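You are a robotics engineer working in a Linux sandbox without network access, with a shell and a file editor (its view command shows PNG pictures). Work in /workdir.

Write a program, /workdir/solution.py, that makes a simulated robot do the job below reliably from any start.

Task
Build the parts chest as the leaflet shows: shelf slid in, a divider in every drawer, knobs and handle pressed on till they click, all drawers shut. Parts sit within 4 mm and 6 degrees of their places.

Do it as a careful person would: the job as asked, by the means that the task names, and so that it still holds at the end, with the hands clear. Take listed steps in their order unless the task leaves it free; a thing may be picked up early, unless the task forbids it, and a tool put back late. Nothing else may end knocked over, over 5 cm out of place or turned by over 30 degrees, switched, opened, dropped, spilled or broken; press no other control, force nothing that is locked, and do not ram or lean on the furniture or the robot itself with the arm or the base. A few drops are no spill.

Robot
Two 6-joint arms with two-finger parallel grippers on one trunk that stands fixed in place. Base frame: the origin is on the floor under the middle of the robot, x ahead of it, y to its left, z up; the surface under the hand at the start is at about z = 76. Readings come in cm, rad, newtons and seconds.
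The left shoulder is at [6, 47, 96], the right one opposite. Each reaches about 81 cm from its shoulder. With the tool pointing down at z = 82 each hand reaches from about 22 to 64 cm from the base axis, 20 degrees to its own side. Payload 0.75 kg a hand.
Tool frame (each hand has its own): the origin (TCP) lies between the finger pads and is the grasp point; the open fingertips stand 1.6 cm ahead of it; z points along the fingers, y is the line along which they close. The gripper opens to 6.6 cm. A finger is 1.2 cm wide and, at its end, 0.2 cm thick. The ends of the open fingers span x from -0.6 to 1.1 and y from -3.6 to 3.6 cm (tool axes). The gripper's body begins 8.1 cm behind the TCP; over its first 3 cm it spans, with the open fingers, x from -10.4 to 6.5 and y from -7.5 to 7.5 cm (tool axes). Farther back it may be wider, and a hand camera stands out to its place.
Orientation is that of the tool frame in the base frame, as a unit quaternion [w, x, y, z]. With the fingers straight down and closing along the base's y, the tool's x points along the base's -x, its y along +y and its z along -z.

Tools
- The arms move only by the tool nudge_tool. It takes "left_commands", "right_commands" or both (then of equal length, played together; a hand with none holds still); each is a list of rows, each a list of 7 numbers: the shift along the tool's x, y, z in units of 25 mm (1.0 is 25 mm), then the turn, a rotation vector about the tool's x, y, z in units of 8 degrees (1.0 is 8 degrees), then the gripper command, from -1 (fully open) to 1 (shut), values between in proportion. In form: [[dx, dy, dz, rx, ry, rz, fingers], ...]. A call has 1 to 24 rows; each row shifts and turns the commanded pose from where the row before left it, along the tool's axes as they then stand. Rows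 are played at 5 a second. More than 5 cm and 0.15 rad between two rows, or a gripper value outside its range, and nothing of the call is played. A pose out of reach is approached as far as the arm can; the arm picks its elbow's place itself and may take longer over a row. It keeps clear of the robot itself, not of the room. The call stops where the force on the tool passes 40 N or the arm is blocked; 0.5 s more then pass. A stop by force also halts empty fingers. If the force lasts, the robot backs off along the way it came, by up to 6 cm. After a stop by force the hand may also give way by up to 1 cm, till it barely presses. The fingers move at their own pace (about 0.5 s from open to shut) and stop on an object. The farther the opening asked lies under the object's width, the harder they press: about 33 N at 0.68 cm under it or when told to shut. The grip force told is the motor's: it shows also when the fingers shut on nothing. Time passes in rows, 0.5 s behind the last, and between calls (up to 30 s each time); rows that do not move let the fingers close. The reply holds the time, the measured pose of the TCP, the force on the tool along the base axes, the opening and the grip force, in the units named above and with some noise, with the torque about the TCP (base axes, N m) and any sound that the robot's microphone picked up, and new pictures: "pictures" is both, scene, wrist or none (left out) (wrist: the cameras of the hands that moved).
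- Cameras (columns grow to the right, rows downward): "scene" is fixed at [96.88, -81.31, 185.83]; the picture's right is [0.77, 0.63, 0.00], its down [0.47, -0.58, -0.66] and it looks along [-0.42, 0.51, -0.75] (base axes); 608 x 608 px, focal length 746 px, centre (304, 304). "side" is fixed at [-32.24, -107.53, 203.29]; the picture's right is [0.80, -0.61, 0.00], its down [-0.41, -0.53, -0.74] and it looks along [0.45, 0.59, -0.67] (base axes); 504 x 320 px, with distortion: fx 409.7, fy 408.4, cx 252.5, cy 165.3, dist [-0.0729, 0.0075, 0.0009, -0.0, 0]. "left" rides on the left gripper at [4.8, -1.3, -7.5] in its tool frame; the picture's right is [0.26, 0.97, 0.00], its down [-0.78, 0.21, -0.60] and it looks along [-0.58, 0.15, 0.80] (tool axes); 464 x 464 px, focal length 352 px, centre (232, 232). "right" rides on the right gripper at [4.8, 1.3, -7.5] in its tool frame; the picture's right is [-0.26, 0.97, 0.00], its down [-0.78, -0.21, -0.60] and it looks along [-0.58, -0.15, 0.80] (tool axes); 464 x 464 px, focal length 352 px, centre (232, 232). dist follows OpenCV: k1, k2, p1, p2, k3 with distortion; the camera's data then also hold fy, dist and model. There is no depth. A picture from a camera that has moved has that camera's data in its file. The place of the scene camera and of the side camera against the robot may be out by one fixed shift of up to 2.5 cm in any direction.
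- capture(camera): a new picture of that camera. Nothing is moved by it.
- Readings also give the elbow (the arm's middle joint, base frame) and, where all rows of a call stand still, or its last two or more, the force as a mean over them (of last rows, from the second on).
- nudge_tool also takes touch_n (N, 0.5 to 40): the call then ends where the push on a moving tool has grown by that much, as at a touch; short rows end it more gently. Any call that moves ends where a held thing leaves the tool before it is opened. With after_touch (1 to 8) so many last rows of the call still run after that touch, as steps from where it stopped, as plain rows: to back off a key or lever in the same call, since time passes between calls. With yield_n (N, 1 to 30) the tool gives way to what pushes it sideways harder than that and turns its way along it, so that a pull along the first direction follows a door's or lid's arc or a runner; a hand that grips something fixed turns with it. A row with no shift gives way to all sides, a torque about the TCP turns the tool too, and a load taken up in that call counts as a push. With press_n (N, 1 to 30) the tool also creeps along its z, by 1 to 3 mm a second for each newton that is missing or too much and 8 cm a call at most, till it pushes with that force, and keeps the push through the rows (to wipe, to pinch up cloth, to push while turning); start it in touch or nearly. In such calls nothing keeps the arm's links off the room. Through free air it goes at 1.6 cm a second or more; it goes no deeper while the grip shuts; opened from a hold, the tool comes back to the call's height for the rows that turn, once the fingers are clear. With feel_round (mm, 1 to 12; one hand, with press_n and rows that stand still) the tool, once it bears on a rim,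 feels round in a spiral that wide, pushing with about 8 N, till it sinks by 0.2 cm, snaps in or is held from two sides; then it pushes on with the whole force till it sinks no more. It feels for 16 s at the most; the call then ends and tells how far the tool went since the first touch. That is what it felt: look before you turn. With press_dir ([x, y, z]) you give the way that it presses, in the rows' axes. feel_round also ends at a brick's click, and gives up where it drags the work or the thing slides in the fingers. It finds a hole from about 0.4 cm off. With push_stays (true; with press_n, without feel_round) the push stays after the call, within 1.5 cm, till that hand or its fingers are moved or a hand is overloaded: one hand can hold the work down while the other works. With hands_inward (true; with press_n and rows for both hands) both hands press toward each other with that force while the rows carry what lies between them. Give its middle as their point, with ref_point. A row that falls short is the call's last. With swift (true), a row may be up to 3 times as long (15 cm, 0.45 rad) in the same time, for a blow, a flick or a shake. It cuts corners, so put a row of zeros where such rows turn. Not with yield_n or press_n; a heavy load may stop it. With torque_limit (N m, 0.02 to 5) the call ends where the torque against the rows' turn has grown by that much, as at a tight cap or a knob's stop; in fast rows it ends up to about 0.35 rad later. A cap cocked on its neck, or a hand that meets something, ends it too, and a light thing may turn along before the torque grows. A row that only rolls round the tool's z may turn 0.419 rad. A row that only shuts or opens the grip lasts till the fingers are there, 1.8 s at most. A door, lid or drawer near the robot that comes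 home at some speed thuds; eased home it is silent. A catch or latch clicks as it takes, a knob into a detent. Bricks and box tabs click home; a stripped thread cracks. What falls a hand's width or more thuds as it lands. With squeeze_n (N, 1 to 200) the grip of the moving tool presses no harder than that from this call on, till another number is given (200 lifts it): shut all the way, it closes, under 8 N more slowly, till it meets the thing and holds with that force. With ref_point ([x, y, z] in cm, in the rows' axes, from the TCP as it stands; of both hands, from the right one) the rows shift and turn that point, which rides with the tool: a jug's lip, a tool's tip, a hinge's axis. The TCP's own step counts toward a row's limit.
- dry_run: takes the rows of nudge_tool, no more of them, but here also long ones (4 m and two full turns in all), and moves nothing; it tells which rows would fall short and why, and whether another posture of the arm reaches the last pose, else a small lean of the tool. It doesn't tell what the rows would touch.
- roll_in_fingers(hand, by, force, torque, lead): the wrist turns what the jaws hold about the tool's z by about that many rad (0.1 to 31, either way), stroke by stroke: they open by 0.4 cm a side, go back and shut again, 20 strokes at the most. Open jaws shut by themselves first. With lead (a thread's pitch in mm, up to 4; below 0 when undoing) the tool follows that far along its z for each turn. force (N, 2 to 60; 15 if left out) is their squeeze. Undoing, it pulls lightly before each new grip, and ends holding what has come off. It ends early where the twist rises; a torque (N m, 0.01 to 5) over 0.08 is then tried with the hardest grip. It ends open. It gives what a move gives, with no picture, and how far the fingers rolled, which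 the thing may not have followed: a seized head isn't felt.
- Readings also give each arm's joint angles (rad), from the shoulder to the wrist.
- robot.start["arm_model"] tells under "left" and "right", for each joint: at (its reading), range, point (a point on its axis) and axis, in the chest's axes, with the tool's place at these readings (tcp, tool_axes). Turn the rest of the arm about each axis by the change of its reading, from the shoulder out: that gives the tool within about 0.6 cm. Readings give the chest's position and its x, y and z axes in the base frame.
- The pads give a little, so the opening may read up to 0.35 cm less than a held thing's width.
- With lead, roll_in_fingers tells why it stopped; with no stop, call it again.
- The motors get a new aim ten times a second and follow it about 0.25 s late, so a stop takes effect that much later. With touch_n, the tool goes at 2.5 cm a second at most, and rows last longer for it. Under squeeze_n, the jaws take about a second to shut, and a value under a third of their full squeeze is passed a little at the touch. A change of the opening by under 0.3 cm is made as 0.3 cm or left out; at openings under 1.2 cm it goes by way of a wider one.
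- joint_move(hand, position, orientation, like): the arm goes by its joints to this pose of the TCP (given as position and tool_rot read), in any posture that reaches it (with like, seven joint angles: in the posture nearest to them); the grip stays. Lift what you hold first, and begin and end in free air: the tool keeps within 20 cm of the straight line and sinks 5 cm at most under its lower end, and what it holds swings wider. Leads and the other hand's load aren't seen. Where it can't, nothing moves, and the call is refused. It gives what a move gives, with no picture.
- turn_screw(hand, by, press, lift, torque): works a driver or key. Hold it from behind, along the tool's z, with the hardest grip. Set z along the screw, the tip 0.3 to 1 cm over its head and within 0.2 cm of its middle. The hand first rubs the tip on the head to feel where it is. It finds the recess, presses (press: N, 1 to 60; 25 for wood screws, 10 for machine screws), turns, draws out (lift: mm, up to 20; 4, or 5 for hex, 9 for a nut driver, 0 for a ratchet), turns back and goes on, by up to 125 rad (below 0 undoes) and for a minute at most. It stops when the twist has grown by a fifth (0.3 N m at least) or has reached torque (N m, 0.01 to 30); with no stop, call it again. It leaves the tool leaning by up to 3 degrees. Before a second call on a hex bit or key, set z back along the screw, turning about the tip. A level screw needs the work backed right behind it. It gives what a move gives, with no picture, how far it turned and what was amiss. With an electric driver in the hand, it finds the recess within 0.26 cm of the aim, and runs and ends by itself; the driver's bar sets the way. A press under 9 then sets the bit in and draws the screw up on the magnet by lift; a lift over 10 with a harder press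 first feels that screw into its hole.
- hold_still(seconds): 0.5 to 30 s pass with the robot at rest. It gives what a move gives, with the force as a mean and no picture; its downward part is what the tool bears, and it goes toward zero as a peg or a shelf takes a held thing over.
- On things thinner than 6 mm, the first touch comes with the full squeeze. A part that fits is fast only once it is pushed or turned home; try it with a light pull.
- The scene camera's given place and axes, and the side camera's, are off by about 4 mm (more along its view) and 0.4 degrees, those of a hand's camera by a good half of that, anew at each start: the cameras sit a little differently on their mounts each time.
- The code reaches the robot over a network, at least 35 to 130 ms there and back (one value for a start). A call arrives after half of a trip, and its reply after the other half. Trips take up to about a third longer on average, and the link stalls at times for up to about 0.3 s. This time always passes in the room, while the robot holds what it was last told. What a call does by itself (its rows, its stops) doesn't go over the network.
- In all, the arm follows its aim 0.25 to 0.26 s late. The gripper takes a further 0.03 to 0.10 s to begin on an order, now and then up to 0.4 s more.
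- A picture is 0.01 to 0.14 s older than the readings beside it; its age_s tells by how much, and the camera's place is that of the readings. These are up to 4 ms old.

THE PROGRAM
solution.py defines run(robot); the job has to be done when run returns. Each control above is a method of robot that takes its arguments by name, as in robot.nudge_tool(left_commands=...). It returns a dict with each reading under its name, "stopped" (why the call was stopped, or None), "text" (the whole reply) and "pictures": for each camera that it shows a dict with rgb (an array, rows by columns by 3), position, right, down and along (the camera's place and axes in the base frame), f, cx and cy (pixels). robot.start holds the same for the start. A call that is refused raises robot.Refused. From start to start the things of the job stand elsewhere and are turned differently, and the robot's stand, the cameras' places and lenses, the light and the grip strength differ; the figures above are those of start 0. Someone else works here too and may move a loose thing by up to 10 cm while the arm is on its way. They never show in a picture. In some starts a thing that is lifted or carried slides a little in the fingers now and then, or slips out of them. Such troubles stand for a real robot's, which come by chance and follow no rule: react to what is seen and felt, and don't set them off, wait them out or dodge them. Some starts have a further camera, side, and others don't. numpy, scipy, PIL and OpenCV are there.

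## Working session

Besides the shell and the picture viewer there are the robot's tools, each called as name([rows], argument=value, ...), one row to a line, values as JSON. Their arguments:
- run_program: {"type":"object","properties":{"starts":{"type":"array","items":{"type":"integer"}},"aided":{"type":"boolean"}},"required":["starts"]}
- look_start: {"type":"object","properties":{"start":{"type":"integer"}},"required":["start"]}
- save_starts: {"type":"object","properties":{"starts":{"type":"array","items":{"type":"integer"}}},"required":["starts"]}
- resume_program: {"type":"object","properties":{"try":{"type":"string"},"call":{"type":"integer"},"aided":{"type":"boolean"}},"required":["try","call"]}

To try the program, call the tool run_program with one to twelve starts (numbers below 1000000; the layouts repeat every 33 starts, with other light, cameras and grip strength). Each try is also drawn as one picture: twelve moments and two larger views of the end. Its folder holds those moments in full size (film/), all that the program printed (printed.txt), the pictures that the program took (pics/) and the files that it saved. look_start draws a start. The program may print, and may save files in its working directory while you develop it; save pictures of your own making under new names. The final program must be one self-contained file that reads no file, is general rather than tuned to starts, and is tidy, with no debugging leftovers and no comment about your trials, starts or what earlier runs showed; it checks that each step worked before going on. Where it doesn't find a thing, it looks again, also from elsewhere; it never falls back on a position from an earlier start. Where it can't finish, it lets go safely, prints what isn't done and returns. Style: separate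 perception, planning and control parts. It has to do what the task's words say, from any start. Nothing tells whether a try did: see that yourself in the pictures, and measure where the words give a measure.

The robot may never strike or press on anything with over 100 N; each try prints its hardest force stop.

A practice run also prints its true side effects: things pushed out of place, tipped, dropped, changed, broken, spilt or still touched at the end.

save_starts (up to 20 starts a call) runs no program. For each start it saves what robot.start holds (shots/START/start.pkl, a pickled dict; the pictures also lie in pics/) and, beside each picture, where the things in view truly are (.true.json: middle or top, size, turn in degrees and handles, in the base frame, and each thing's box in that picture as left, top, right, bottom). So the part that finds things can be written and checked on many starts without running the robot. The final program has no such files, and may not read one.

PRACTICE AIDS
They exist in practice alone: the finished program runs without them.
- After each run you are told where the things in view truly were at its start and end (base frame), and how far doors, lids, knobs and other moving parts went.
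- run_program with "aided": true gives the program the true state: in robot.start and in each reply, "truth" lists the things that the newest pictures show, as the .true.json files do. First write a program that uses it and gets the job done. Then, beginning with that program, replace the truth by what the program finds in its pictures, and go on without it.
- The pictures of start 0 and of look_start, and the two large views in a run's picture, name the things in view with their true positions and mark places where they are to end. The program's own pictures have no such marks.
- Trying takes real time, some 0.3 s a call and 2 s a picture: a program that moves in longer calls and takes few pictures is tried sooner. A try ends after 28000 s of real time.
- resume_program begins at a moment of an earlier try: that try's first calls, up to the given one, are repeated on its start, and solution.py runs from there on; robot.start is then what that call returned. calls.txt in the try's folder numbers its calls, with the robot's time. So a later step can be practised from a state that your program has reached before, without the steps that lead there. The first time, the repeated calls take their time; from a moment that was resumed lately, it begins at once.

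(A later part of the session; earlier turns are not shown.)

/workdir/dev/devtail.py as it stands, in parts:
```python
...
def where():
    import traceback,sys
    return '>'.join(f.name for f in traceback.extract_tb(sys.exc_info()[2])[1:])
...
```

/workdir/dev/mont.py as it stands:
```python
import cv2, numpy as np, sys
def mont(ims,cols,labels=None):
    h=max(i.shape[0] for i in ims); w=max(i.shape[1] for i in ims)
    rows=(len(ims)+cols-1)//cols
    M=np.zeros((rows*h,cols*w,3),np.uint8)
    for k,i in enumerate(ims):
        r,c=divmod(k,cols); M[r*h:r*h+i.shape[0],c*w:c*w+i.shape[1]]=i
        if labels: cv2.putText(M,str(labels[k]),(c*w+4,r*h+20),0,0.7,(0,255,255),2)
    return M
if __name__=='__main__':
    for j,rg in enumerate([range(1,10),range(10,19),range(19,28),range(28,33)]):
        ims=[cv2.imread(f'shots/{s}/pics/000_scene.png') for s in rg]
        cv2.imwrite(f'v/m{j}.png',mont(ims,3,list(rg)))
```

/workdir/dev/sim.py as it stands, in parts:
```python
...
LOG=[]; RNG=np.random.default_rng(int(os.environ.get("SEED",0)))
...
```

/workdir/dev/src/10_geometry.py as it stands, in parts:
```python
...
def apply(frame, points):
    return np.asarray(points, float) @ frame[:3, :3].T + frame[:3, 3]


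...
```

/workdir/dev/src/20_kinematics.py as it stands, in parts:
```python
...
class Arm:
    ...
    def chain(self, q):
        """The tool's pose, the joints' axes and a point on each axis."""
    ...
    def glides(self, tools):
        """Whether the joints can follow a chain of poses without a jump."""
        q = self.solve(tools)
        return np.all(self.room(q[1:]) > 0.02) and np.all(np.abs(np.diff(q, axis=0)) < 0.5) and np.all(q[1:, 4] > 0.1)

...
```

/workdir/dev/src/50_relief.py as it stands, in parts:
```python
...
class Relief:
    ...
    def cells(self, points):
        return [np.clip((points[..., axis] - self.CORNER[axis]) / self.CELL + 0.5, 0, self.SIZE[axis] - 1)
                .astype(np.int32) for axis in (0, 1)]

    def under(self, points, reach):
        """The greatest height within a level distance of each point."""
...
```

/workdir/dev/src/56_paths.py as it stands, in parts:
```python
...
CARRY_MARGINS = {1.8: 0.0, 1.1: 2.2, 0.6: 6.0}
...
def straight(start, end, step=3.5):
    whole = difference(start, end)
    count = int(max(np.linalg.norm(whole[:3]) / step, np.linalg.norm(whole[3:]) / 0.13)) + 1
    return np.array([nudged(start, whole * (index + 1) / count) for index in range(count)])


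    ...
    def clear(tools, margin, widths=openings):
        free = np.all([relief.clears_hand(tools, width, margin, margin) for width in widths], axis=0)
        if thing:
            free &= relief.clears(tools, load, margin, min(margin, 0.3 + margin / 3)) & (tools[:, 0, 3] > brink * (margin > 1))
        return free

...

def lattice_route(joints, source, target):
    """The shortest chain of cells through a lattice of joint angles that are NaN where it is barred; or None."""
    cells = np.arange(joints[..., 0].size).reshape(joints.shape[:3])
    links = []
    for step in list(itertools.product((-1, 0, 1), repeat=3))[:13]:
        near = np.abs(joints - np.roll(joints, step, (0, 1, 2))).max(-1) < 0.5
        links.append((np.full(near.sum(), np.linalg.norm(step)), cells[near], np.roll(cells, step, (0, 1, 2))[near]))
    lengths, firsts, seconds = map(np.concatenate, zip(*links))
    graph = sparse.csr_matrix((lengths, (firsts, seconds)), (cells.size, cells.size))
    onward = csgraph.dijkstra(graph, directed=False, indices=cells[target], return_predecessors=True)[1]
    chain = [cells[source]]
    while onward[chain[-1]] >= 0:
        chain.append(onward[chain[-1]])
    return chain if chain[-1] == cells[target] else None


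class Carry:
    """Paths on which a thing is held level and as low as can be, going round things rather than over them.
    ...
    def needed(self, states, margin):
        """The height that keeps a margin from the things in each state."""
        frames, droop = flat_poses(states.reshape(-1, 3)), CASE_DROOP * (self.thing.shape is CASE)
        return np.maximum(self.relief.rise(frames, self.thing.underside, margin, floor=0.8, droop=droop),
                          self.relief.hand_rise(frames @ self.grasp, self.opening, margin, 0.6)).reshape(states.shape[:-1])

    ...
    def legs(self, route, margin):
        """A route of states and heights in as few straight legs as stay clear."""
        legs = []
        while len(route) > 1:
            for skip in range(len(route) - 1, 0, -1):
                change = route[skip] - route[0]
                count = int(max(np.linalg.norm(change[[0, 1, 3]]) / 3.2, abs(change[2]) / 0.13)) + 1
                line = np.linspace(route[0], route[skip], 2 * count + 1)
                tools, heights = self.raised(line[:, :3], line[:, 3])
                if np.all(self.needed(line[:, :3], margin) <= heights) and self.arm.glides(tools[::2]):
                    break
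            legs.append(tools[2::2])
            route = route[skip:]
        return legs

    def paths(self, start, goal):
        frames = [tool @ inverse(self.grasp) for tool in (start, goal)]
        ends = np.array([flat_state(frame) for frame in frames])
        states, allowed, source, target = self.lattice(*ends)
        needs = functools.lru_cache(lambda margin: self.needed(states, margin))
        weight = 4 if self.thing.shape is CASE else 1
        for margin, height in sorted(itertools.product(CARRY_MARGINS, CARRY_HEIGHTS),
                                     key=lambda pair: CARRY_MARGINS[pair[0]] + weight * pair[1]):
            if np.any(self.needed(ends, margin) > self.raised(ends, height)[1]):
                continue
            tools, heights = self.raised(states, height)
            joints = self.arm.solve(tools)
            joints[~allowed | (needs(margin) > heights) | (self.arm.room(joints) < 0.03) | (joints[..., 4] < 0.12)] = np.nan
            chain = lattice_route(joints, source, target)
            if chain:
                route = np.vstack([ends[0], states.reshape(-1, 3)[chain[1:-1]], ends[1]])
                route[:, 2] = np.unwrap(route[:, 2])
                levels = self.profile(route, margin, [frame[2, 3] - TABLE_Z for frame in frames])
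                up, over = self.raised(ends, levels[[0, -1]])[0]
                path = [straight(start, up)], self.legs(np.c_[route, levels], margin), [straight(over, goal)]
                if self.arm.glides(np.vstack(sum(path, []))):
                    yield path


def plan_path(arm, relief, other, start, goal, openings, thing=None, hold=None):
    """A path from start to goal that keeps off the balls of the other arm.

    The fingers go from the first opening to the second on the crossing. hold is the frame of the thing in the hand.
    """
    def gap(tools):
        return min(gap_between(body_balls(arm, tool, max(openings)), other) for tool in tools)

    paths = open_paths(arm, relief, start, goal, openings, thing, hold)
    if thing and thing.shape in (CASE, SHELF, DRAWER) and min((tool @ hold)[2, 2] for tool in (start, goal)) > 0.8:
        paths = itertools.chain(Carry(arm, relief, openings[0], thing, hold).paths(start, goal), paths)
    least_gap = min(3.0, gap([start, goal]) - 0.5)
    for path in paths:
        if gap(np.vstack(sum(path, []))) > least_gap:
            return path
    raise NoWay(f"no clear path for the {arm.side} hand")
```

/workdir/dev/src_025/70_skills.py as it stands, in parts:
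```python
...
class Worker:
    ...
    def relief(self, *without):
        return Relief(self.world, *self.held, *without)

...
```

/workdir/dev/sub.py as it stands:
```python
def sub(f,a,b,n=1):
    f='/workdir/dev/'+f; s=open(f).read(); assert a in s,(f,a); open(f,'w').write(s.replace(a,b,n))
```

```bash
cd /workdir/dev; cat sim.py; cat devtail.py; cat e11.py; cat simall.sh
```

```text
"""ideal kinematic run of the job's planning on cached worlds: sim.py RANGE [picname]"""
from t_plan import *
import traceback
LOG=[]; RNG=np.random.default_rng(int(os.environ.get("SEED",0)))
G=lib.__dict__
G.update(log=lambda *a:LOG.append(' '.join(map(str,a))),print=lambda *a:None)
class FakeRobot:
    def __init__(s,n): s.start=start_of(n)
class FakeRig(Rig):
    calls=0
    def play(s,rows,pictures='none',**o):
        s.calls+=1
        for h in rows:
            h.motors=h.aim-h.push-h.lead; h.opening=max((1-h.fingers)/2*6.6,h.grip.width if h.grip and h.fingers>.9 else 0)
            if h.push.any() and abs(h.push*STIFFNESS).max()>600: s.clicks+=1
        return dict(stopped=None,pictures={},text='')
    def views(s,r): return [None]
    def look(s,*h): return [None]
class Fake(Builder):
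    def survey(s):
        for h in s.free_hands: h.move(stop_pose(h,PARKED)); h.refuge=None
        if len(s.world.blind) and s.world.all(CASE)[0].parts(SHELF):
            k=Thing(KNOB); k.frame=pose((*s.world.blind.mean(0),76.8)); s.world.things.append(k); s.world.blind=np.zeros((0,2))
    def measure(s,t,v):
        t.frame=nudged(t.frame,RNG.normal(size=6)*(.12,.12,0,0,0,.008)); return t.frame
    def measure_hold(s,hand,view):
        if hand.held.shape is CASE: return True
        hand.hold=shifted(hand.hold,RNG.normal(size=3)*(.15,0,.1)); hand.held.frame=hand.tool@hand.hold; return True
    def blockers(s,*a): return []
def sight(s,spread):
    s.follow_target(); s.part.frame=s.hand.tool@s.hand.hold; return []
Docking.sight=sight
G['fit_seated']=lambda part,*a:distance(part.frame,part.seat)-.01
_pp=plan_path
def pp(arm,relief,other,start,goal,openings,thing=None,hold=None):
    opening=max(openings); load=thing and apply(hold,thing.underside)
    try:
        r=_pp(arm,relief,other,start,goal,openings,thing,hold)
        if thing and thing.shape is CASE:
            T=np.vstack(sum(r,[])); P=apply_each(T,load); over=relief.under(P,0.2).max()
            LOG.append(f'LIFT {P[...,2].min(1).max()-76:.1f} over {over:.1f} n{len(T)}'); CUR.append(f'{P[...,2].min(1).max()-76:.0f}'+('!' if over else ''))
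        if thing and thing.shape in (DRAWER,SHELF,KNOB,HANDLE,DIVIDER):
            T=np.vstack(sum(r,[])); P=apply_each(T,load); h=P[...,2].min(1)-76; c=(T@hold)[:,0,3]-EDGE[0]
            ends=max(apply(F,load)[:,2].min()-76 for F in (start,goal))
            CARRY.append((thing.shape.name,h.max(),ends,c.min(),len(T))); LOG.append(f'CARRY {thing.shape.name} {h.max():.1f} ends {ends:.1f} edge {c.min():.1f} n{len(T)} {start[:3,3].round(0)} {goal[:3,3].round(0)}')
        return r
    except NoWay:
        def info(T):
            c=[m for m in (1.4,.6,0,-.5) if relief.clears_hand(T[None],opening,max(m,0),m)[0] and (load is None or relief.clears(T[None],load,max(m,0),floor=min(m,.8))[0])]
            return f'p{T[:3,3].round(0)} z{T[:3,2].round(1)} q{arm.solve(T).round(1)} clear{c[:1]} gap{gap_between(body_balls(arm,T,opening),other):.0f}'
        LOG.append(f'NOPATH {arm.side} load{load is not None} o{opening:.1f}\nNOPATH  '+info(start)+'\nNOPATH  '+info(goal))
        raise
G['plan_path']=pp; CUR=[0]; CARRY=[]; EDGE=[0]
def run(d):
    LOG.clear(); CUR.clear(); n=int(d.split('start')[-1]); w,arms=world_of(d)
    rig=FakeRig(FakeRobot(n)); CARRY.clear(); EDGE[0]=w.edge
    for k,h in rig.hands.items(): h.arm.set_calibration(arms[k].calibration)
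    b=Fake(rig); b.world=b.stations.world=w; t=time.process_time()
    try: b.build(); res=f'left {len(b.undone())}' if b.undone() else 'ok'
    except Exception as e: res=f'{type(e).__name__} {e} @'+where(); LOG.append(traceback.format_exc())
    takes=[l.split()[1] for l in LOG if l.startswith('TAKE')]
    F=collections.Counter(l[8:] for l in LOG if l.startswith('FAILURE'))
    sys.stdout.write(f"{n} {' '.join(k[:3]+str(takes.count(k)) for k in dict.fromkeys(takes))} {time.process_time()-t:.0f}s {rig.calls} {res} room{sum(l.startswith('MAKE R') for l in LOG)} way{sum(l.startswith('MAKE W') for l in LOG)} lifts {','.join(CUR)} H{[int(sum(a<c[1]<=b for c in CARRY if c[0]=='drawer')) for a,b in ((0,4),(4,6),(6,8),(8,11),(11,99))]} E{[int(sum(c[3]<e for c in CARRY)) for e in (0,2)]} {'{nowatch}' if sum(l.startswith('WATCH') for l in LOG)<8 else ''} {dict(F) or ''}\n"); sys.stdout.flush()
    open(f'/workdir/v/sim{n}.txt','w').write('\n'.join(LOG)); pickle.dump([(s.name,F) for s,F in w.placed()],open(f'/workdir/v/simw{n}.pkl','wb'))
    return w
if __name__=='__main__':
    ns=list(eval('np.r_['+sys.argv[1]+']')); ws=[run(d) for d in dirs(ns)]
    cv2.imwrite(f'../v/{sys.argv[2] if len(sys.argv)>2 else "a"}.png',mont([rimg(w) for w in ws],4,ns))
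import pickle, time
np.set_printoptions(precision=2, suppress=True, linewidth=200)
CALLS = []; RIG = []
class Spy:
    """logs all calls (without pixels, which the run folder keeps)"""
    def __init__(s, robot): s.r = robot; s.start = robot.start; s.Refused = robot.Refused; s.last = robot.start
    def __getattr__(s, name):
        f = getattr(s.r, name)
        def call(**kw):
            rep = f(**kw); s.last = rep
            CALLS.append((name, kw, {k: v for k, v in rep.items() if k != 'pictures'}))
            return rep
        return call
LOGF = open('log.txt', 'w', buffering=1)
T0 = time.time()
def log(*a):
    if a[0] in ('=====', 'FAILURE'): a += (f'cpu{time.process_time():.0f} w{time.time() - T0:.0f}',)
    if a[0] == 'TAKE' and RIG: print(f'[{len(CALLS)}]', 'sag', *[(h.sag * 1000).round().astype(int) for h in RIG[0].hands.values()], file=LOGF)
    print(f'[{len(CALLS)}]', *a, file=LOGF)
_pp = plan_path
def plan_path(arm, relief, other, start, goal, openings, thing=None, hold=None):
    opening = max(openings); load = thing and apply(hold, thing.underside)
    try: return _pp(arm, relief, other, start, goal, openings, thing, hold)
    except NoWay:
        def info(T):
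            c = [m for m in (1.4, .6, 0, -.5) if relief.clears_hand(T[None], opening, max(m, 0), m)[0] and (load is None or relief.clears(T[None], load, max(m, 0), floor=min(m, .8))[0])]
            return f'p{T[:3,3].round(0)} z{T[:3,2].round(1)} q{arm.solve(T).round(1)} clear{c[:1]} gap{gap_between(body_balls(arm,T,opening),other):.0f}'
        log('NOPATH', arm.side, load is not None, info(start)); log('NOPATH', info(goal))
        raise
SAVED = {}; BIN = open('shots.bin', 'wb')
def keep(tag, views):
    for v in (views if isinstance(views, list) else [views]):
        if not hasattr(v, 'at'):
            b = cv2.imencode('.png', v.rgb)[1].tobytes(); v.at = (BIN.tell(), len(b)); BIN.write(b); BIN.flush()
        SAVED.setdefault(tag, []).append(dict(at=v.at, side=v.arm.side if v.arm else None, motors=v.motors, opening=v.opening, camera=v.camera, f=v.focal, call=len(CALLS)))
FITS = []
def shot(tag, view, placed=()):
    keep(tag, view); FITS.append((tag, len(SAVED[tag]) - 1, [(s.name, f.copy()) for s, f in placed]))
def desc(F): return np.r_[F[:3, 3], yaw_of(F) / DEG, np.degrees(np.arccos(np.clip(F[2, 2], -1, 1)))]
def dd(A, B):
    d = difference(np.eye(4), inverse(A) @ B); return np.r_[d[:3], d[3:] / DEG].round(2)
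def dump(rig):
    pickle.dump(dict(calls=CALLS, saved=SAVED, cal={s: h.arm.calibration for s, h in rig.hands.items()}, white={s: h.arm.bench_colour for s, h in rig.hands.items()}, fits=FITS), open('dump.pkl', 'wb'))
def truth(rig, name):
    return [t for t in rig.robot.last.get('truth', []) if name in t['name']]
def where():
    import traceback,sys
    return '>'.join(f.name for f in traceback.extract_tb(sys.exc_info()[2])[1:])
def run(robot):
    rig = Rig(Spy(robot)); RIG.append(rig)
    try: experiment(rig)
    except Exception:
        import traceback; log(traceback.format_exc()); print(traceback.format_exc().splitlines()[-1][-150:])
    finally: dump(rig)
def usecal(rig, name):
    for s, c in pickle.load(open('/workdir/dev/' + name, 'rb')).items(): rig.hands[s].arm.set_calibration(c)
def st(h, tag=''):
    log(tag, h.side, 'p', h.tool[:3, 3], 'aim', h.arm.forward(h.aim + h.arm.offsets + h.sag)[:3, 3], 'F', h.force, 'open', h.opening, h.squeeze, h.rig.robot.last['stopped'], *[f'{k}={v}' for k, v in h.rig.robot.last.items() if 'allow' not in k and not k.startswith('left j') and k.split('_')[0] not in ('left', 'right', 'clock', 'text', 'pictures', 'stopped', 'chest position', 'chest axes', 'truth')])
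NAMES = {'case': 'case', 'shelf': 'ribbed shelf', 'drawer': 'steel drawer', 'divider': 'drawer divider', 'knob': 'red knob', 'handle': 'handle'}
def last_truth():
    for n, kw, r in CALLS[::-1]:
        if r.get('truth'): return r['truth']
    return []
def true_of(shape, frame):
    c = apply(frame, shape.middle); T = last_truth(); T = T['things'] if isinstance(T, dict) else T
    T = [t for t in T if NAMES[shape.name] in t['name'] and 'strip' not in t['name']]
    return min(T, key=lambda t: np.linalg.norm(t['centre'] - c)) if T else None
def true_offset(w, shape, target, seat, frame=None):
    """true centre of the part from its seated centre, in the target's axes"""
    a, b = true_of(shape, target.frame @ seat if frame is None else frame), true_of(target.shape, target.frame)
    if not a or not b: return None
    R = target.frame[:3, :3]
    if R[2, 2] > 0.999:
        yaw = (b['yaw'] + 90) * DEG; yaw += math.pi * (abs(wrap(yaw - yaw_of(target.frame))) > 1.6)
        if abs(wrap(yaw - yaw_of(target.frame))) < 0.1: R = rot_z(yaw)
    return (R.T @ (np.array(a['centre']) - b['centre']) + target.shape.middle - apply(seat, shape.middle)).round(2)
def report(d, views):
    est = apply(inverse(d.anchor) @ d.part.frame, d.part.shape.middle) - apply(d.seat, d.part.shape.middle)
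    tr = true_offset(None, d.part.shape, d.target, d.seat, d.part.frame)
    log('SIGHT', d.part.shape.name, 'lead', d.offset(), 'rot', dd(d.anchor @ d.seat, d.part.frame)[3:], 'ERR', None if tr is None else (est - tr).round(2))
    for v in views:
        own = v.arm is d.hand.arm; T = d.anchor if own else d.target.frame
        shot('o' if own else 'w', v, d.target.placed(T) + d.part.placed(T @ inverse(d.anchor) @ d.part.frame))
def extras(r):
    return [l[:200] for l in r['text'].splitlines() if not l.startswith(('left_', 'right_', 'chest', 'clock', 'stops so', 'left joints', 'right joints', 'truth'))]
def yaw_of(frame): return math.atan2(frame[1, 0], frame[0, 0])
def wrap(angle): return (angle + math.pi) % (2 * math.pi) - math.pi
def experiment(rig):
    b = Builder(rig)
    try: b.build(); b.let_go()
    finally:
        pickle.dump([(s.name, F) for s, F in b.world.placed()], open('end.pkl', 'wb'))
        n = open('log.txt').read().count('FAILURE')
        print(len(CALLS), 'calls', n, 'failures; left', len(b.undone()))
#!/bin/bash
# simall.sh RANGE1 RANGE2
timeout 1500 python3 sim.py ${1:-0:16} a > /tmp/s0 2>&1 &
timeout 1500 python3 sim.py ${2:-16:33} b > /tmp/s1 2>&1; wait
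cat /tmp/s0 /tmp/s1 | sed "s/no way to bring the/NB/g;s/ where it is needed//g;s/>make_room//g;s/'//g" | cut -c1-210
```

```bash
cd /workdir/dev; cat > /tmp/ed.py <<'E'
from sub import sub
sub('sim.py',"LOG.append(f'LIFT {P[...,2].min(1).max()-76:.1f} over {over:.1f} n{len(T)}')","U=relief.under(P,0.2); gapm=np.where(U>0,P[...,2]-76-U,99); ii=np.unravel_index(gapm.argmin(),gapm.shape); LOG.append(f'LIFT {P[...,2].min(1).max()-76:.1f} over {over:.1f} n{len(T)} mingap {gapm.min():.1f} at {ii} {P[ii].round(1)} legs {[len(x) for x in r]}'); over=over*(gapm.min()<2.5)")
E
PYTHONPATH=. python3 /tmp/ed.py; ./simall.sh 9,20 18; grep LIFT ../v/sim9.txt ../v/sim18.txt ../v/sim20.txt
```

```text
9 han2 cas3 she1 dra24 div6 kno10 54s 789 ok room2 way0 lifts 2,2,2 H[7, 13, 10, 0, 0] E[0, 0]  
20 cas3 she1 dra25 div6 kno8 han2 50s 760 ok room3 way0 lifts 2!,2,2 H[9, 12, 10, 0, 0] E[0, 0]  
18 kno12 cas4 she1 dra24 div6 han1 112s 807 ok room4 way0 lifts 6,2!,2,2 H[4, 16, 0, 0, 10] E[0, 0]  
../v/sim9.txt:LIFT 2.0 over 0.0 n6 mingap 99.0 at (np.int64(0), np.int64(0)) [ 51.4 -29.3  78. ] legs [1, 3, 1]
../v/sim9.txt:LIFT 2.0 over 0.0 n15 mingap 99.0 at (np.int64(0), np.int64(0)) [ 45.4 -20.5  78. ] legs [1, 2, 1]
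../v/sim9.txt:LIFT 2.0 over 0.0 n9 mingap 99.0 at (np.int64(0), np.int64(0)) [ 46.5 -19.7  78. ] legs [1, 1, 1]
../v/sim18.txt:LIFT 5.5 over 1.6 n17 mingap 3.9 at (np.int64(5), np.int64(0)) [58.7  7.5 81.5] legs [1, 2, 1]
../v/sim18.txt:LIFT 2.0 over 1.2 n15 mingap 0.8 at (np.int64(1), np.int64(83)) [42.9 -0.3 78. ] legs [1, 3, 1]
../v/sim18.txt:LIFT 2.0 over 0.0 n8 mingap 99.0 at (np.int64(0), np.int64(0)) [49.6 -5.2 78. ] legs [1, 1, 1]
../v/sim18.txt:LIFT 2.0 over 0.0 n11 mingap 99.0 at (np.int64(0), np.int64(0)) [ 61.1 -10.   78. ] legs [1, 1, 1]
../v/sim20.txt:LIFT 2.0 over 1.6 n27 mingap 0.4 at (np.int64(12), np.int64(11)) [ 63.  -18.3  78. ] legs [1, 4, 1]
../v/sim20.txt:LIFT 2.0 over 0.0 n5 mingap 99.0 at (np.int64(0), np.int64(0)) [ 49.1 -17.1  78. ] legs [1, 1, 1]
../v/sim20.txt:LIFT 2.0 over 0.0 n6 mingap 99.0 at (np.int64(0), np.int64(0)) [ 50.7 -11.2  78. ] legs [1, 1, 1]
```

```bash
cd /workdir/dev; cat > /tmp/ed.py <<'E'
from sub import sub
f='src/56_paths.py'
sub(f,'''def lattice_route(joints, source, target):
    """The shortest chain of cells through a lattice of joint angles that are NaN where it is barred; or None."""''',
'''def lattice_route(joints, tolls, source, target):
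    """The cheapest chain of cells through a lattice of joint angles that are NaN where it is barred; or None."""''')
sub(f,'''        links.append((np.full(near.sum(), np.linalg.norm(step)), cells[near], np.roll(cells, step, (0, 1, 2))[near]))''',
'''        lengths = np.linalg.norm(step) ** (1 + tolls + np.roll(tolls, step, (0, 1, 2))) + tolls
        links.append((lengths[near], cells[near], np.roll(cells, step, (0, 1, 2))[near]))''')
sub(f,'''        """A route of states and heights in as few straight legs as stay clear."""
        legs = []
        while len(route) > 1:
            for skip in range(len(route) - 1, 0, -1):
''','''        """A route of states and heights in as few straight legs as stay clear, or None if it cuts a corner."""
        legs = []
        while len(route) > 1:
            for skip, room in [(skip, margin) for skip in range(len(route) - 1, 0, -1)] + [(1, margin * 0.6)]:
''')
sub(f,'''                if np.all(self.needed(line[:, :3], margin) <= heights) and self.arm.glides(tools[::2]):
                    break
''','''                if np.all(self.needed(line[:, :3], room) <= heights) and self.arm.glides(tools[::2]):
                    break
            else:
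                return None
''')
sub(f,"chain = lattice_route(joints, source, target)","chain = lattice_route(joints, 1.0 * (needs(max(CARRY_MARGINS)) > heights), source, target)")
sub(f,'''                path = [straight(start, up)], self.legs(np.c_[route, levels], margin), [straight(over, goal)]
                if self.arm.glides(np.vstack(sum(path, []))):''','''                path = [straight(start, up)], self.legs(np.c_[route, levels], margin), [straight(over, goal)]
                if path[1] and self.arm.glides(np.vstack(sum(path, []))):''')
sub(f,'''    if thing and thing.shape in (CASE, SHELF, DRAWER) and min((tool @ hold)[2, 2] for tool in (start, goal)) > 0.8:
        paths = itertools.chain(Carry(arm, relief, openings[0], thing, hold).paths(start, goal), paths)''',
'''    if thing and thing.shape in (CASE, SHELF, DRAWER) and min((tool @ hold)[2, 2] for tool in (start, goal)) > 0.8:
        paths = itertools.chain(Carry(arm, relief, openings[0], thing, hold).paths(start, goal), paths)''')
sub(f,'''    load = thing and apply(hold, thing.underside)
    brink''','''    load = thing and apply(hold, thing.underside)
    log("OPEN PATH", thing.shape.name) if thing and thing.shape in (CASE, SHELF, DRAWER) else None
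    brink''')
E
PYTHONPATH=. python3 /tmp/ed.py; ./simall.sh 9,20,2 18,0; grep -E "LIFT|OPEN" ../v/sim{9,18,20,2,0}.txt
```

```text
9 han2 cas3 she1 dra24 div6 kno10 54s 789 ok room2 way0 lifts 2,2,2 H[7, 13, 10, 0, 0] E[0, 0]  
20 cas3 she1 dra25 div6 kno8 han2 45s 760 ok room3 way0 lifts 2,2,2 H[9, 12, 10, 0, 0] E[0, 0]  
2 she1 dra25 div6 kno10 cas2 han1 45s 774 ok room1 way0 lifts 2,2 H[6, 15, 10, 0, 0] E[0, 1]  
18 kno12 cas4 she1 dra24 div6 han1 100s 807 ok room4 way0 lifts 6,2,2,2 H[4, 16, 0, 0, 10] E[0, 0]  
0 cas2 she1 dra25 div6 kno7 han2 45s 746 ok room0 way0 lifts 2,2 H[0, 12, 7, 5, 7] E[0, 0]  
../v/sim9.txt:LIFT 2.0 over 0.0 n7 mingap 99.0 at (np.int64(0), np.int64(0)) [ 51.4 -29.3  78. ] legs [1, 2, 1]
../v/sim9.txt:LIFT 2.0 over 0.0 n14 mingap 99.0 at (np.int64(0), np.int64(0)) [ 45.4 -20.5  78. ] legs [1, 2, 1]
../v/sim9.txt:LIFT 2.0 over 0.0 n9 mingap 99.0 at (np.int64(0), np.int64(0)) [ 46.5 -19.7  78. ] legs [1, 1, 1]
../v/sim18.txt:LIFT 5.5 over 1.6 n17 mingap 3.9 at (np.int64(6), np.int64(0)) [58.8  6.3 81.5] legs [1, 1, 1]
../v/sim18.txt:LIFT 2.0 over 0.0 n15 mingap 99.0 at (np.int64(0), np.int64(0)) [ 58.7 -10.4  78. ] legs [1, 3, 1]
../v/sim18.txt:LIFT 2.0 over 0.0 n8 mingap 99.0 at (np.int64(0), np.int64(0)) [49.6 -5.2 78. ] legs [1, 1, 1]
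../v/sim18.txt:LIFT 2.0 over 0.0 n11 mingap 99.0 at (np.int64(0), np.int64(0)) [ 61.1 -10.   78. ] legs [1, 1, 1]
../v/sim20.txt:LIFT 2.0 over 0.0 n28 mingap 99.0 at (np.int64(0), np.int64(0)) [ 56.5 -15.4  78. ] legs [1, 4, 1]
../v/sim20.txt:LIFT 2.0 over 0.0 n5 mingap 99.0 at (np.int64(0), np.int64(0)) [ 49.1 -17.1  78. ] legs [1, 1, 1]
../v/sim20.txt:LIFT 2.0 over 0.0 n6 mingap 99.0 at (np.int64(0), np.int64(0)) [ 50.7 -11.2  78. ] legs [1, 1, 1]
../v/sim2.txt:OPEN PATH shelf
../v/sim2.txt:LIFT 2.0 over 0.0 n11 mingap 99.0 at (np.int64(0), np.int64(0)) [ 55.5 -12.   78. ] legs [1, 1, 1]
../v/sim2.txt:LIFT 2.0 over 0.0 n10 mingap 99.0 at (np.int64(0), np.int64(0)) [46.4 -4.6 78. ] legs [1, 1, 1]
../v/sim0.txt:LIFT 2.0 over 0.0 n9 mingap 99.0 at (np.int64(0), np.int64(0)) [45.8  2.6 78. ] legs [1, 1, 1]
../v/sim0.txt:LIFT 2.0 over 0.0 n4 mingap 99.0 at (np.int64(0), np.int64(0)) [51.6 -3.6 78. ] legs [1, 1, 1]
```

```bash
cd /workdir/dev; cat > /tmp/ed.py <<'E'
from sub import sub
f='src/56_paths.py'
sub(f,'''def lattice_route(joints, tolls, source, target):
    """The cheapest chain of cells through a lattice of joint angles that are NaN where it is barred; or None."""''',
'''def lattice_route(joints, tight, source, target):
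    """The best chain of cells through a lattice of joint angles that are NaN where it is barred; or None."""''')
sub(f,'''np.linalg.norm(step) ** (1 + tolls + np.roll(tolls, step, (0, 1, 2))) + tolls''','''np.where(tight | np.roll(tight, step, (0, 1, 2)), 1 + np.dot(step, step), np.linalg.norm(step))''')
sub(f,"1.0 * (needs(max(CARRY_MARGINS)) > heights)","needs(max(CARRY_MARGINS)) > heights")
E
PYTHONPATH=. python3 /tmp/ed.py; cat top.py; cat lib.py; for s in 107 117; do grep -E "FAILURE|found drawer|confirm drawer" ../runs/025_start$s/log.txt | cut -c1-150 | awk '/FAILURE/{c++} c>=1' | head -32; done
```

```text
from lib import *
# top.py x0,y0,x1,y1 height RUN@call ... : top mosaic of the tour that ended near a call
x0,y0,x1,y1=eval(sys.argv[1]); h=float(sys.argv[2]); ims=[];lab=[]
for a in sys.argv[3:]:
    r,c=a.split('@'); D,arms,V=load_run('/workdir/runs/'+r)
    cs=sorted({v.call for v in V['tour']},key=lambda k:abs(k-int(c)))[0]; W=[v for v in V['tour'] if v.call==cs]
    cell=max(x1-x0,y1-y0)/420; size=(int((x1-x0)/cell),int((y1-y0)/cell)); tot=np.zeros((size[1],size[0],3)); wt=np.zeros(size[::-1])+1e-12
    P=np.array([x0,y0])+cell*np.stack(np.meshgrid(*map(np.arange,size)),-1)
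    for v in W:
        H=v.level_homography((x0,y0),cell,76+h); m=warp(v.clear,H,size)*(v.project(np.dstack([P,np.full(P.shape[:2],76+h)]))[1]>1)
        w=m*(20/np.maximum(np.hypot(np.linalg.norm(P-v.camera[:2,3],axis=2),15),1))**14
        tot+=w[...,None]*warp(v.rgb,H,size); wt+=w
    im=(tot/wt[...,None]).astype(np.uint8)[...,::-1]
    ims.append(np.ascontiguousarray(im.transpose(1,0,2)[::-1,::-1])); lab.append(a[9:])
cv2.imwrite('/workdir/v/a.png',mont(ims,3,lab))
import os
os.environ.setdefault('OPENBLAS_NUM_THREADS','1')
import glob,pickle,time,sys,json
for _f in sorted(glob.glob('/workdir/dev/src/*.py')): exec(compile(open(_f).read(),_f,'exec'))
from mont import mont
np.set_printoptions(precision=2,suppress=True,linewidth=200)
def start_of(s): return pickle.load(open(f'/workdir/shots/{s%33}/start.pkl','rb'))
def log_views(d,arms):
    V=[]
    for l in pickle.load(open(d+'/log.pkl','rb')):
        c=l['side']; rep=l['rep']
        if c in rep['pictures']: V.append(View(rep['pictures'][c],arms[c],arms[c].motor_angles(rep),rep[c+'_opening']))
    return V
class Lazy(View):
    def __init__(s,d,e,arms):
        s.d,s.at,s.call=d,e['at'],e['call']; s.focal=e['f']; s.centre=np.array([231.5,231.5]); s.arm,s.motors,s.opening=arms[e['side']],e['motors'],e['opening']; s.update()
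    def rgb(s):
        f=open(s.d+'/shots.bin','rb'); f.seek(s.at[0]); return cv2.imdecode(np.frombuffer(f.read(s.at[1]),np.uint8),1)
def load_run(d):
    D=pickle.load(open(d+'/dump.pkl','rb')); s=int(d.rstrip('/').split('start')[-1])
    arms={k:Arm(k,start_of(s)) for k in SIDES}
    for k in arms: arms[k].set_calibration(D['cal'][k])
    V={}
    for tag,L in D['saved'].items():
        V[tag]=[]
        for e in L:
            if 'at' in e:
                V[tag].append(Lazy(d,e,arms)); continue
            rgb=cv2.imdecode(e['png'],1); pic=dict(rgb=rgb,f=e['f'],cx=rgb.shape[1]/2,cy=rgb.shape[0]/2)
            if e['side']: v=View(pic,arms[e['side']],e['motors'],e['opening'])
            else:
                C=e['camera']; v=View(dict(pic,right=C[:3,0],down=C[:3,1],along=C[:3,2],position=C[:3,3]))
            v.call=e['call']; V[tag].append(v)
    for k,a in arms.items():
        if 'white' in D: a.bench_colour=D['white'][k]
        elif 'tour' in V: a.bench_colour=bench_colour([v for v in V['tour'] if v.arm is a])
    return D,arms,V
def bgr(v,scale=1,gamma=1):
    im=(255*(v.rgb[...,::-1]/255.)**gamma).astype(np.uint8)
    return cv2.resize(im,None,fx=scale,fy=scale,interpolation=cv2.INTER_CUBIC) if scale!=1 else im.copy()
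def flip(im): return cv2.rotate(im,cv2.ROTATE_180)
def rect(v,o,u,w,ur,wr,ppc=60,gamma=1,grid=True,gain=1):
    """picture of the plane o+a*u+b*w; a to the right, b upward"""
    o,u,w=map(lambda a:np.array(a,float),(o,u,w))
    a=np.arange(ur[0],ur[1],1/ppc); b=np.arange(wr[1],wr[0],-1/ppc)
    P=o+a[None,:,None]*u+b[:,None,None]*w
    px,_=v.project(P)
    im=cv2.remap(np.clip(bgr(v,1,gamma)*float(gain),0,255).astype(np.uint8),px[...,0].astype(np.float32),px[...,1].astype(np.float32),cv2.INTER_CUBIC)
    if grid:
        for x in np.arange(np.ceil(ur[0]),ur[1]):
            for y in np.arange(np.ceil(wr[0]),wr[1]):
                c=(int(round((x-ur[0])*ppc)),int(round((wr[1]-y)*ppc)))
                cv2.drawMarker(im,c,(255,255,0) if x and y else (0,0,255),cv2.MARKER_CROSS,7,1)
    return im
def draw(v,placed,scale=2,gamma=.8,im=None,mask=False,others=()):
    im=bgr(v,scale,gamma) if im is None else im
    if mask:
        for c in cv2.findContours(cv2.resize(v.clear,None,fx=scale,fy=scale,interpolation=0),cv2.RETR_LIST,cv2.CHAIN_APPROX_SIMPLE)[0]: cv2.polylines(im,[c],True,(255,0,255),1)
    for sh,F in placed:
        P,S=seen_pieces(sh,F,v,Solids([(sh,F)]*sh.opaque+list(others)))
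        for a,b in zip(v.project(P-S*.3)[0],v.project(P+S*.3)[0]):
            cv2.line(im,tuple(((a+.5)*scale*16-8).astype(int).tolist()),tuple(((b+.5)*scale*16-8).astype(int).tolist()),(0,255,255),1,cv2.LINE_AA,4)
    return im
def desc(F): return np.r_[F[:3,3],yaw_of(F)/DEG,np.degrees(np.arccos(np.clip(F[2,2],-1,1)))]
def crop(v,p,half=8,size=280,placed=(),gamma=.9,others=()):
    """crop around 3D point p, about +-half cm"""
    c,d=v.project(np.array(p,float)); r=half*v.focal/d; k=size/(2*r)
    M=np.array([[k,0,size/2-k*c[0]],[0,k,size/2-k*c[1]]])
    im=cv2.warpAffine(bgr(v,1,gamma),M,(size,size),flags=cv2.INTER_CUBIC)
    for sh,F in placed:
        P,S=seen_pieces(sh,F,v,Solids([(sh,F)]*sh.opaque+list(others)))
        for a,b in zip(v.project(P-S*.25)[0],v.project(P+S*.25)[0]):
            cv2.line(im,tuple(((a*k+M[:,2])*16).astype(int).tolist()),tuple(((b*k+M[:,2])*16).astype(int).tolist()),(0,255,255),1,cv2.LINE_AA,4)
    return flip(im)
SHAPES={s.name:s for s in list(globals().values()) if isinstance(s,Shape)}
def things_of(d): return [(SHAPES[n],F) for n,F in pickle.load(open(d+'/things.pkl','rb'))]
def yaw_of(frame): return math.atan2(frame[1, 0], frame[0, 0])
def wrap(angle): return (angle + math.pi) % (2 * math.pi) - math.pi
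def dd(A,B):
    d=difference(np.eye(4),inverse(A)@B); return np.r_[d[:3],d[3:]/DEG].round(2)
log=shot=keep=report=extras=true_offset=lambda *a:None
def where():
    import traceback
    return '>'.join(f.name for f in traceback.extract_tb(sys.exc_info()[2])[1:])
[100] FAILURE the drawer is not where it was fit_shelf>shift>shift>carry>take>close_on>measure cpu19 w173
[124] confirm drawer [ 0.05  0.01  0.    0.    0.   -0.7 ] 0.95 292
[124] confirm drawer [-0.    0.05  0.    0.    0.   -0.06] 0.96 355
[124] confirm drawer [-0.04 -0.    0.    0.    0.    0.04] 0.92 278
[124] confirm drawer [0.04 0.05 0.   0.   0.   0.91] 0.95 195
[124] confirm drawer [-0.    0.01  0.    0.    0.    0.07] 0.93 338
[124] found drawer [48.15 24.13 76.    1.22  0.  ] [-6.16 -0.44  0.    0.    0.   -1.12]
[197] FAILURE stopped in row 4 (right hand): the held thing left the tool; the commanded pose is now the measured one fit_shelf>slide_in>travel>go>fol
[221] confirm drawer [ 0.   -0.01  0.    0.    0.    0.13] 0.96 290
[221] confirm drawer [-0.04  0.04  0.    0.    0.   -0.01] 0.97 355
[221] confirm drawer [ 0.03  0.01  0.    0.    0.   -0.24] 0.92 278
[221] confirm drawer [-0.   -0.02  0.    0.    0.   -0.82] 0.95 193
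[221] confirm drawer [ 0.14 -0.09  0.    0.    0.    0.01] 0.95 199
[221] confirm drawer [0.01 0.02 0.   0.   0.   0.29] 0.96 290
[281] confirm drawer [ 0.   -0.01  0.    0.    0.    0.11] 0.96 290
[281] confirm drawer [ 0.04 -0.02  0.    0.    0.    0.01] 0.97 355
[281] confirm drawer [0.01 0.   0.   0.   0.   0.08] 0.93 276
[281] confirm drawer [0.   0.06 0.   0.   0.   0.48] 0.96 195
[281] confirm drawer [ 0.    0.04  0.    0.    0.   -0.07] 0.96 197
[281] confirm drawer [ 0.   -0.01  0.    0.    0.   -0.33] 0.96 295
[725] FAILURE stopped in row 4 (left hand): the held thing left the tool; the commanded pose is now the measured one fit_divider>store_drawers>shift>c
[749] confirm drawer [0.01 0.1  0.   0.   0.   0.21] 0.95 407
[749] confirm drawer [ 0.03  0.13  0.    0.    0.   -0.  ] 0.92 416
[749] confirm drawer [-0.08 -0.1   0.    0.    0.    0.43] 0.97 262
[749] confirm drawer [-0.01  0.02  0.    0.    0.   -0.19] 0.94 203
[749] confirm drawer [0.06 0.08 0.   0.   0.   0.69] 0.94 350
[749] found drawer [ 80.09 -51.03  76.   -85.8    0.  ] [ 57.26 -22.17  -5.63  -0.37  -0.03 -57.84]
[759] confirm drawer [ 0.   -0.    0.    0.    0.    0.05] 0.95 407
[759] confirm drawer [-0.   -0.01  0.    0.    0.    0.05] 0.92 416
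[759] confirm drawer [ 0.    0.    0.    0.    0.   -0.05] 0.95 347
[759] confirm drawer [ 0.   -0.    0.    0.    0.    0.05] 0.92 248
[759] confirm drawer [ 0.   -0.    0.    0.    0.   -0.06] 0.94 350
[98] FAILURE the case is not where it was fit_shelf>shift>carry>take>close_on>measure cpu51 w202
[122] confirm drawer [ 0.05  0.    0.    0.    0.   -0.05] 0.98 281
[122] confirm drawer [ 0.    0.01  0.    0.    0.   -1.07] 0.98 256
[122] confirm drawer [ 0.05 -0.03  0.    0.    0.    0.38] 1.0 163
[122] confirm drawer [ 0.   -0.03  0.    0.    0.   -0.16] 0.97 263
[122] confirm drawer [ 0.03 -0.06  0.    0.    0.   -0.64] 0.96 306
[122] confirm drawer [-0.04 -0.02  0.    0.    0.    0.28] 0.95 271
[224] confirm drawer [-0. -0.  0.  0.  0. -0.] 0.97 287
[224] confirm drawer [ 0.03 -0.03  0.    0.    0.    0.13] 0.98 323
[224] confirm drawer [-0.   -0.    0.    0.    0.   -0.12] 1.0 163
[224] confirm drawer [0.   0.   0.   0.   0.   0.03] 0.97 268
[224] confirm drawer [-0.02  0.03  0.    0.    0.    0.57] 0.97 307
[224] confirm drawer [ 0.03 -0.03  0.    0.    0.    0.17] 0.95 271
[359] FAILURE stopped in row 5 (left hand): the held thing left the tool; the commanded pose is now the measured one fit_divider>store_drawers>shift>c
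[383] confirm drawer [-0.01  0.    0.    0.    0.    0.18] 0.98 279
[383] confirm drawer [-0.    0.    0.    0.    0.    0.07] 0.96 194
[383] confirm drawer [ 0.02  0.03  0.    0.    0.   -0.06] 0.94 263
[383] confirm drawer [ 0.02 -0.05  0.    0.    0.   -0.7 ] 0.95 298
[383] confirm drawer [-0.03  0.09  0.    0.    0.    0.69] 0.93 359
[383] found drawer [ 79.89 -50.84  76.    87.69   0.  ] [ 53.95 -23.43 -15.5    1.02  -0.04 116.06]
[385] FAILURE no way to bring the drawer where it is needed fit_divider>store_drawers>shift>make_room>plan_room cpu76 w559
[407] confirm drawer [-0.    0.02  0.    0.    0.    0.1 ] 0.98 282
[407] confirm drawer [-0.03  0.02  0.    0.    0.   -0.34] 1.0 147
[407] confirm drawer [-0.03 -0.01  0.    0.    0.    0.39] 0.97 258
[407] confirm drawer [-0.   -0.    0.    0.    0.    0.02] 0.96 295
[407] confirm drawer [ 0.01 -0.    0.    0.    0.    0.06] 0.92 354
[407] confirm drawer [ 0.06 -0.59  0.    0.    0.    4.77] 0.5 402
[407] found drawer [ 80.23 -50.78  76.    89.74   0.  ] [ 0.07 -0.33  0.    0.    0.    2.05]
[409] FAILURE no way to bring the drawer where it is needed fit_divider>store_drawers>shift>make_room>plan_room cpu81 w607
[431] confirm drawer [-0.01 -0.02  0.    0.    0.   -0.23] 0.98 282
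[431] confirm drawer [ 0.03 -0.01  0.    0.    0.    0.36] 0.99 163
[431] confirm drawer [ 0.01  0.03  0.    0.    0.   -0.15] 0.95 267
```

```bash
cd /workdir/dev; grep -E "found drawer|FAILURE" ../runs/025_start107/log.txt | cut -c1-140 | sed -n 7,30p; python3 top.py 30,-10,66,44 3 025_start107@749 025_start107@860 025_start117@383
```

```text
[100] FAILURE the drawer is not where it was fit_shelf>shift>shift>carry>take>close_on>measure cpu19 w173
[124] found drawer [48.15 24.13 76.    1.22  0.  ] [-6.16 -0.44  0.    0.    0.   -1.12]
[197] FAILURE stopped in row 4 (right hand): the held thing left the tool; the commanded pose is now the measured one fit_shelf>slide_in>tra
[725] FAILURE stopped in row 4 (left hand): the held thing left the tool; the commanded pose is now the measured one fit_divider>store_drawe
[749] found drawer [ 80.09 -51.03  76.   -85.8    0.  ] [ 57.26 -22.17  -5.63  -0.37  -0.03 -57.84]
[759] found drawer [ 80.09 -51.03  76.   -85.81   0.  ] [ 0.   -0.    0.    0.    0.   -0.01]
[760] FAILURE no way to bring the drawer where it is needed fit_divider>store_drawers>shift>make_room>plan_room cpu67 w935
[782] found drawer [ 79.59 -51.03  76.    86.61   0.  ] [ -0.04  -0.5    0.     0.     0.   172.42]
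[792] found drawer [ 79.59 -51.04  76.    86.59   0.  ] [-0.01 -0.    0.    0.    0.   -0.02]
[793] FAILURE no way to bring the drawer where it is needed fit_divider>store_drawers>shift>make_room>plan_room cpu73 w1006
[815] found drawer [ 80.06 -51.07  76.    87.97   0.  ] [-0.   -0.47  0.    0.    0.    1.38]
[825] found drawer [ 41.53  -5.81  76.   153.23   0.  ] [43.87 40.11  0.    0.    0.   65.26]
[827] FAILURE the drawer is not where it was fit_divider>store_drawers>shift>carry>take>close_on>measure cpu77 w1079
[851] found drawer [ 79.57 -51.    76.    86.65   0.  ] [-54.32  23.21   0.     0.     0.   -66.58]
[861] found drawer [ 41.56  -5.8   76.   153.49   0.  ] [42.9  40.59  0.    0.    0.   66.84]
[863] FAILURE the drawer is not where it was fit_divider>store_drawers>shift>carry>take>close_on>measure cpu81 w1150
[887] found drawer [ 80.1  -50.96  76.    94.7    0.  ] [-54.65  23.21   0.     0.     0.   -58.79]
[897] found drawer [ 41.42  -5.75  76.   153.42   0.  ] [48.22 34.86  0.    0.    0.   58.73]
[909] FAILURE the drawer has slid in the fingers fit_divider>store_drawers>shift>carry>take>check_hold cpu86 w1231
[1546] FAILURE the drawer has slid in the fingers fit_knob>attempts>sight cpu139 w1920
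[1734] FAILURE the knob does not go in fit_knob>attempts cpu158 w2136
[2002] FAILURE the knob does not go in fit_knob>attempts cpu183 w2410
[2170] FAILURE the knob does not go in fit_knob>attempts cpu201 w2603
[2338] FAILURE the knob does not go in fit_knob>attempts cpu223 w2808
```

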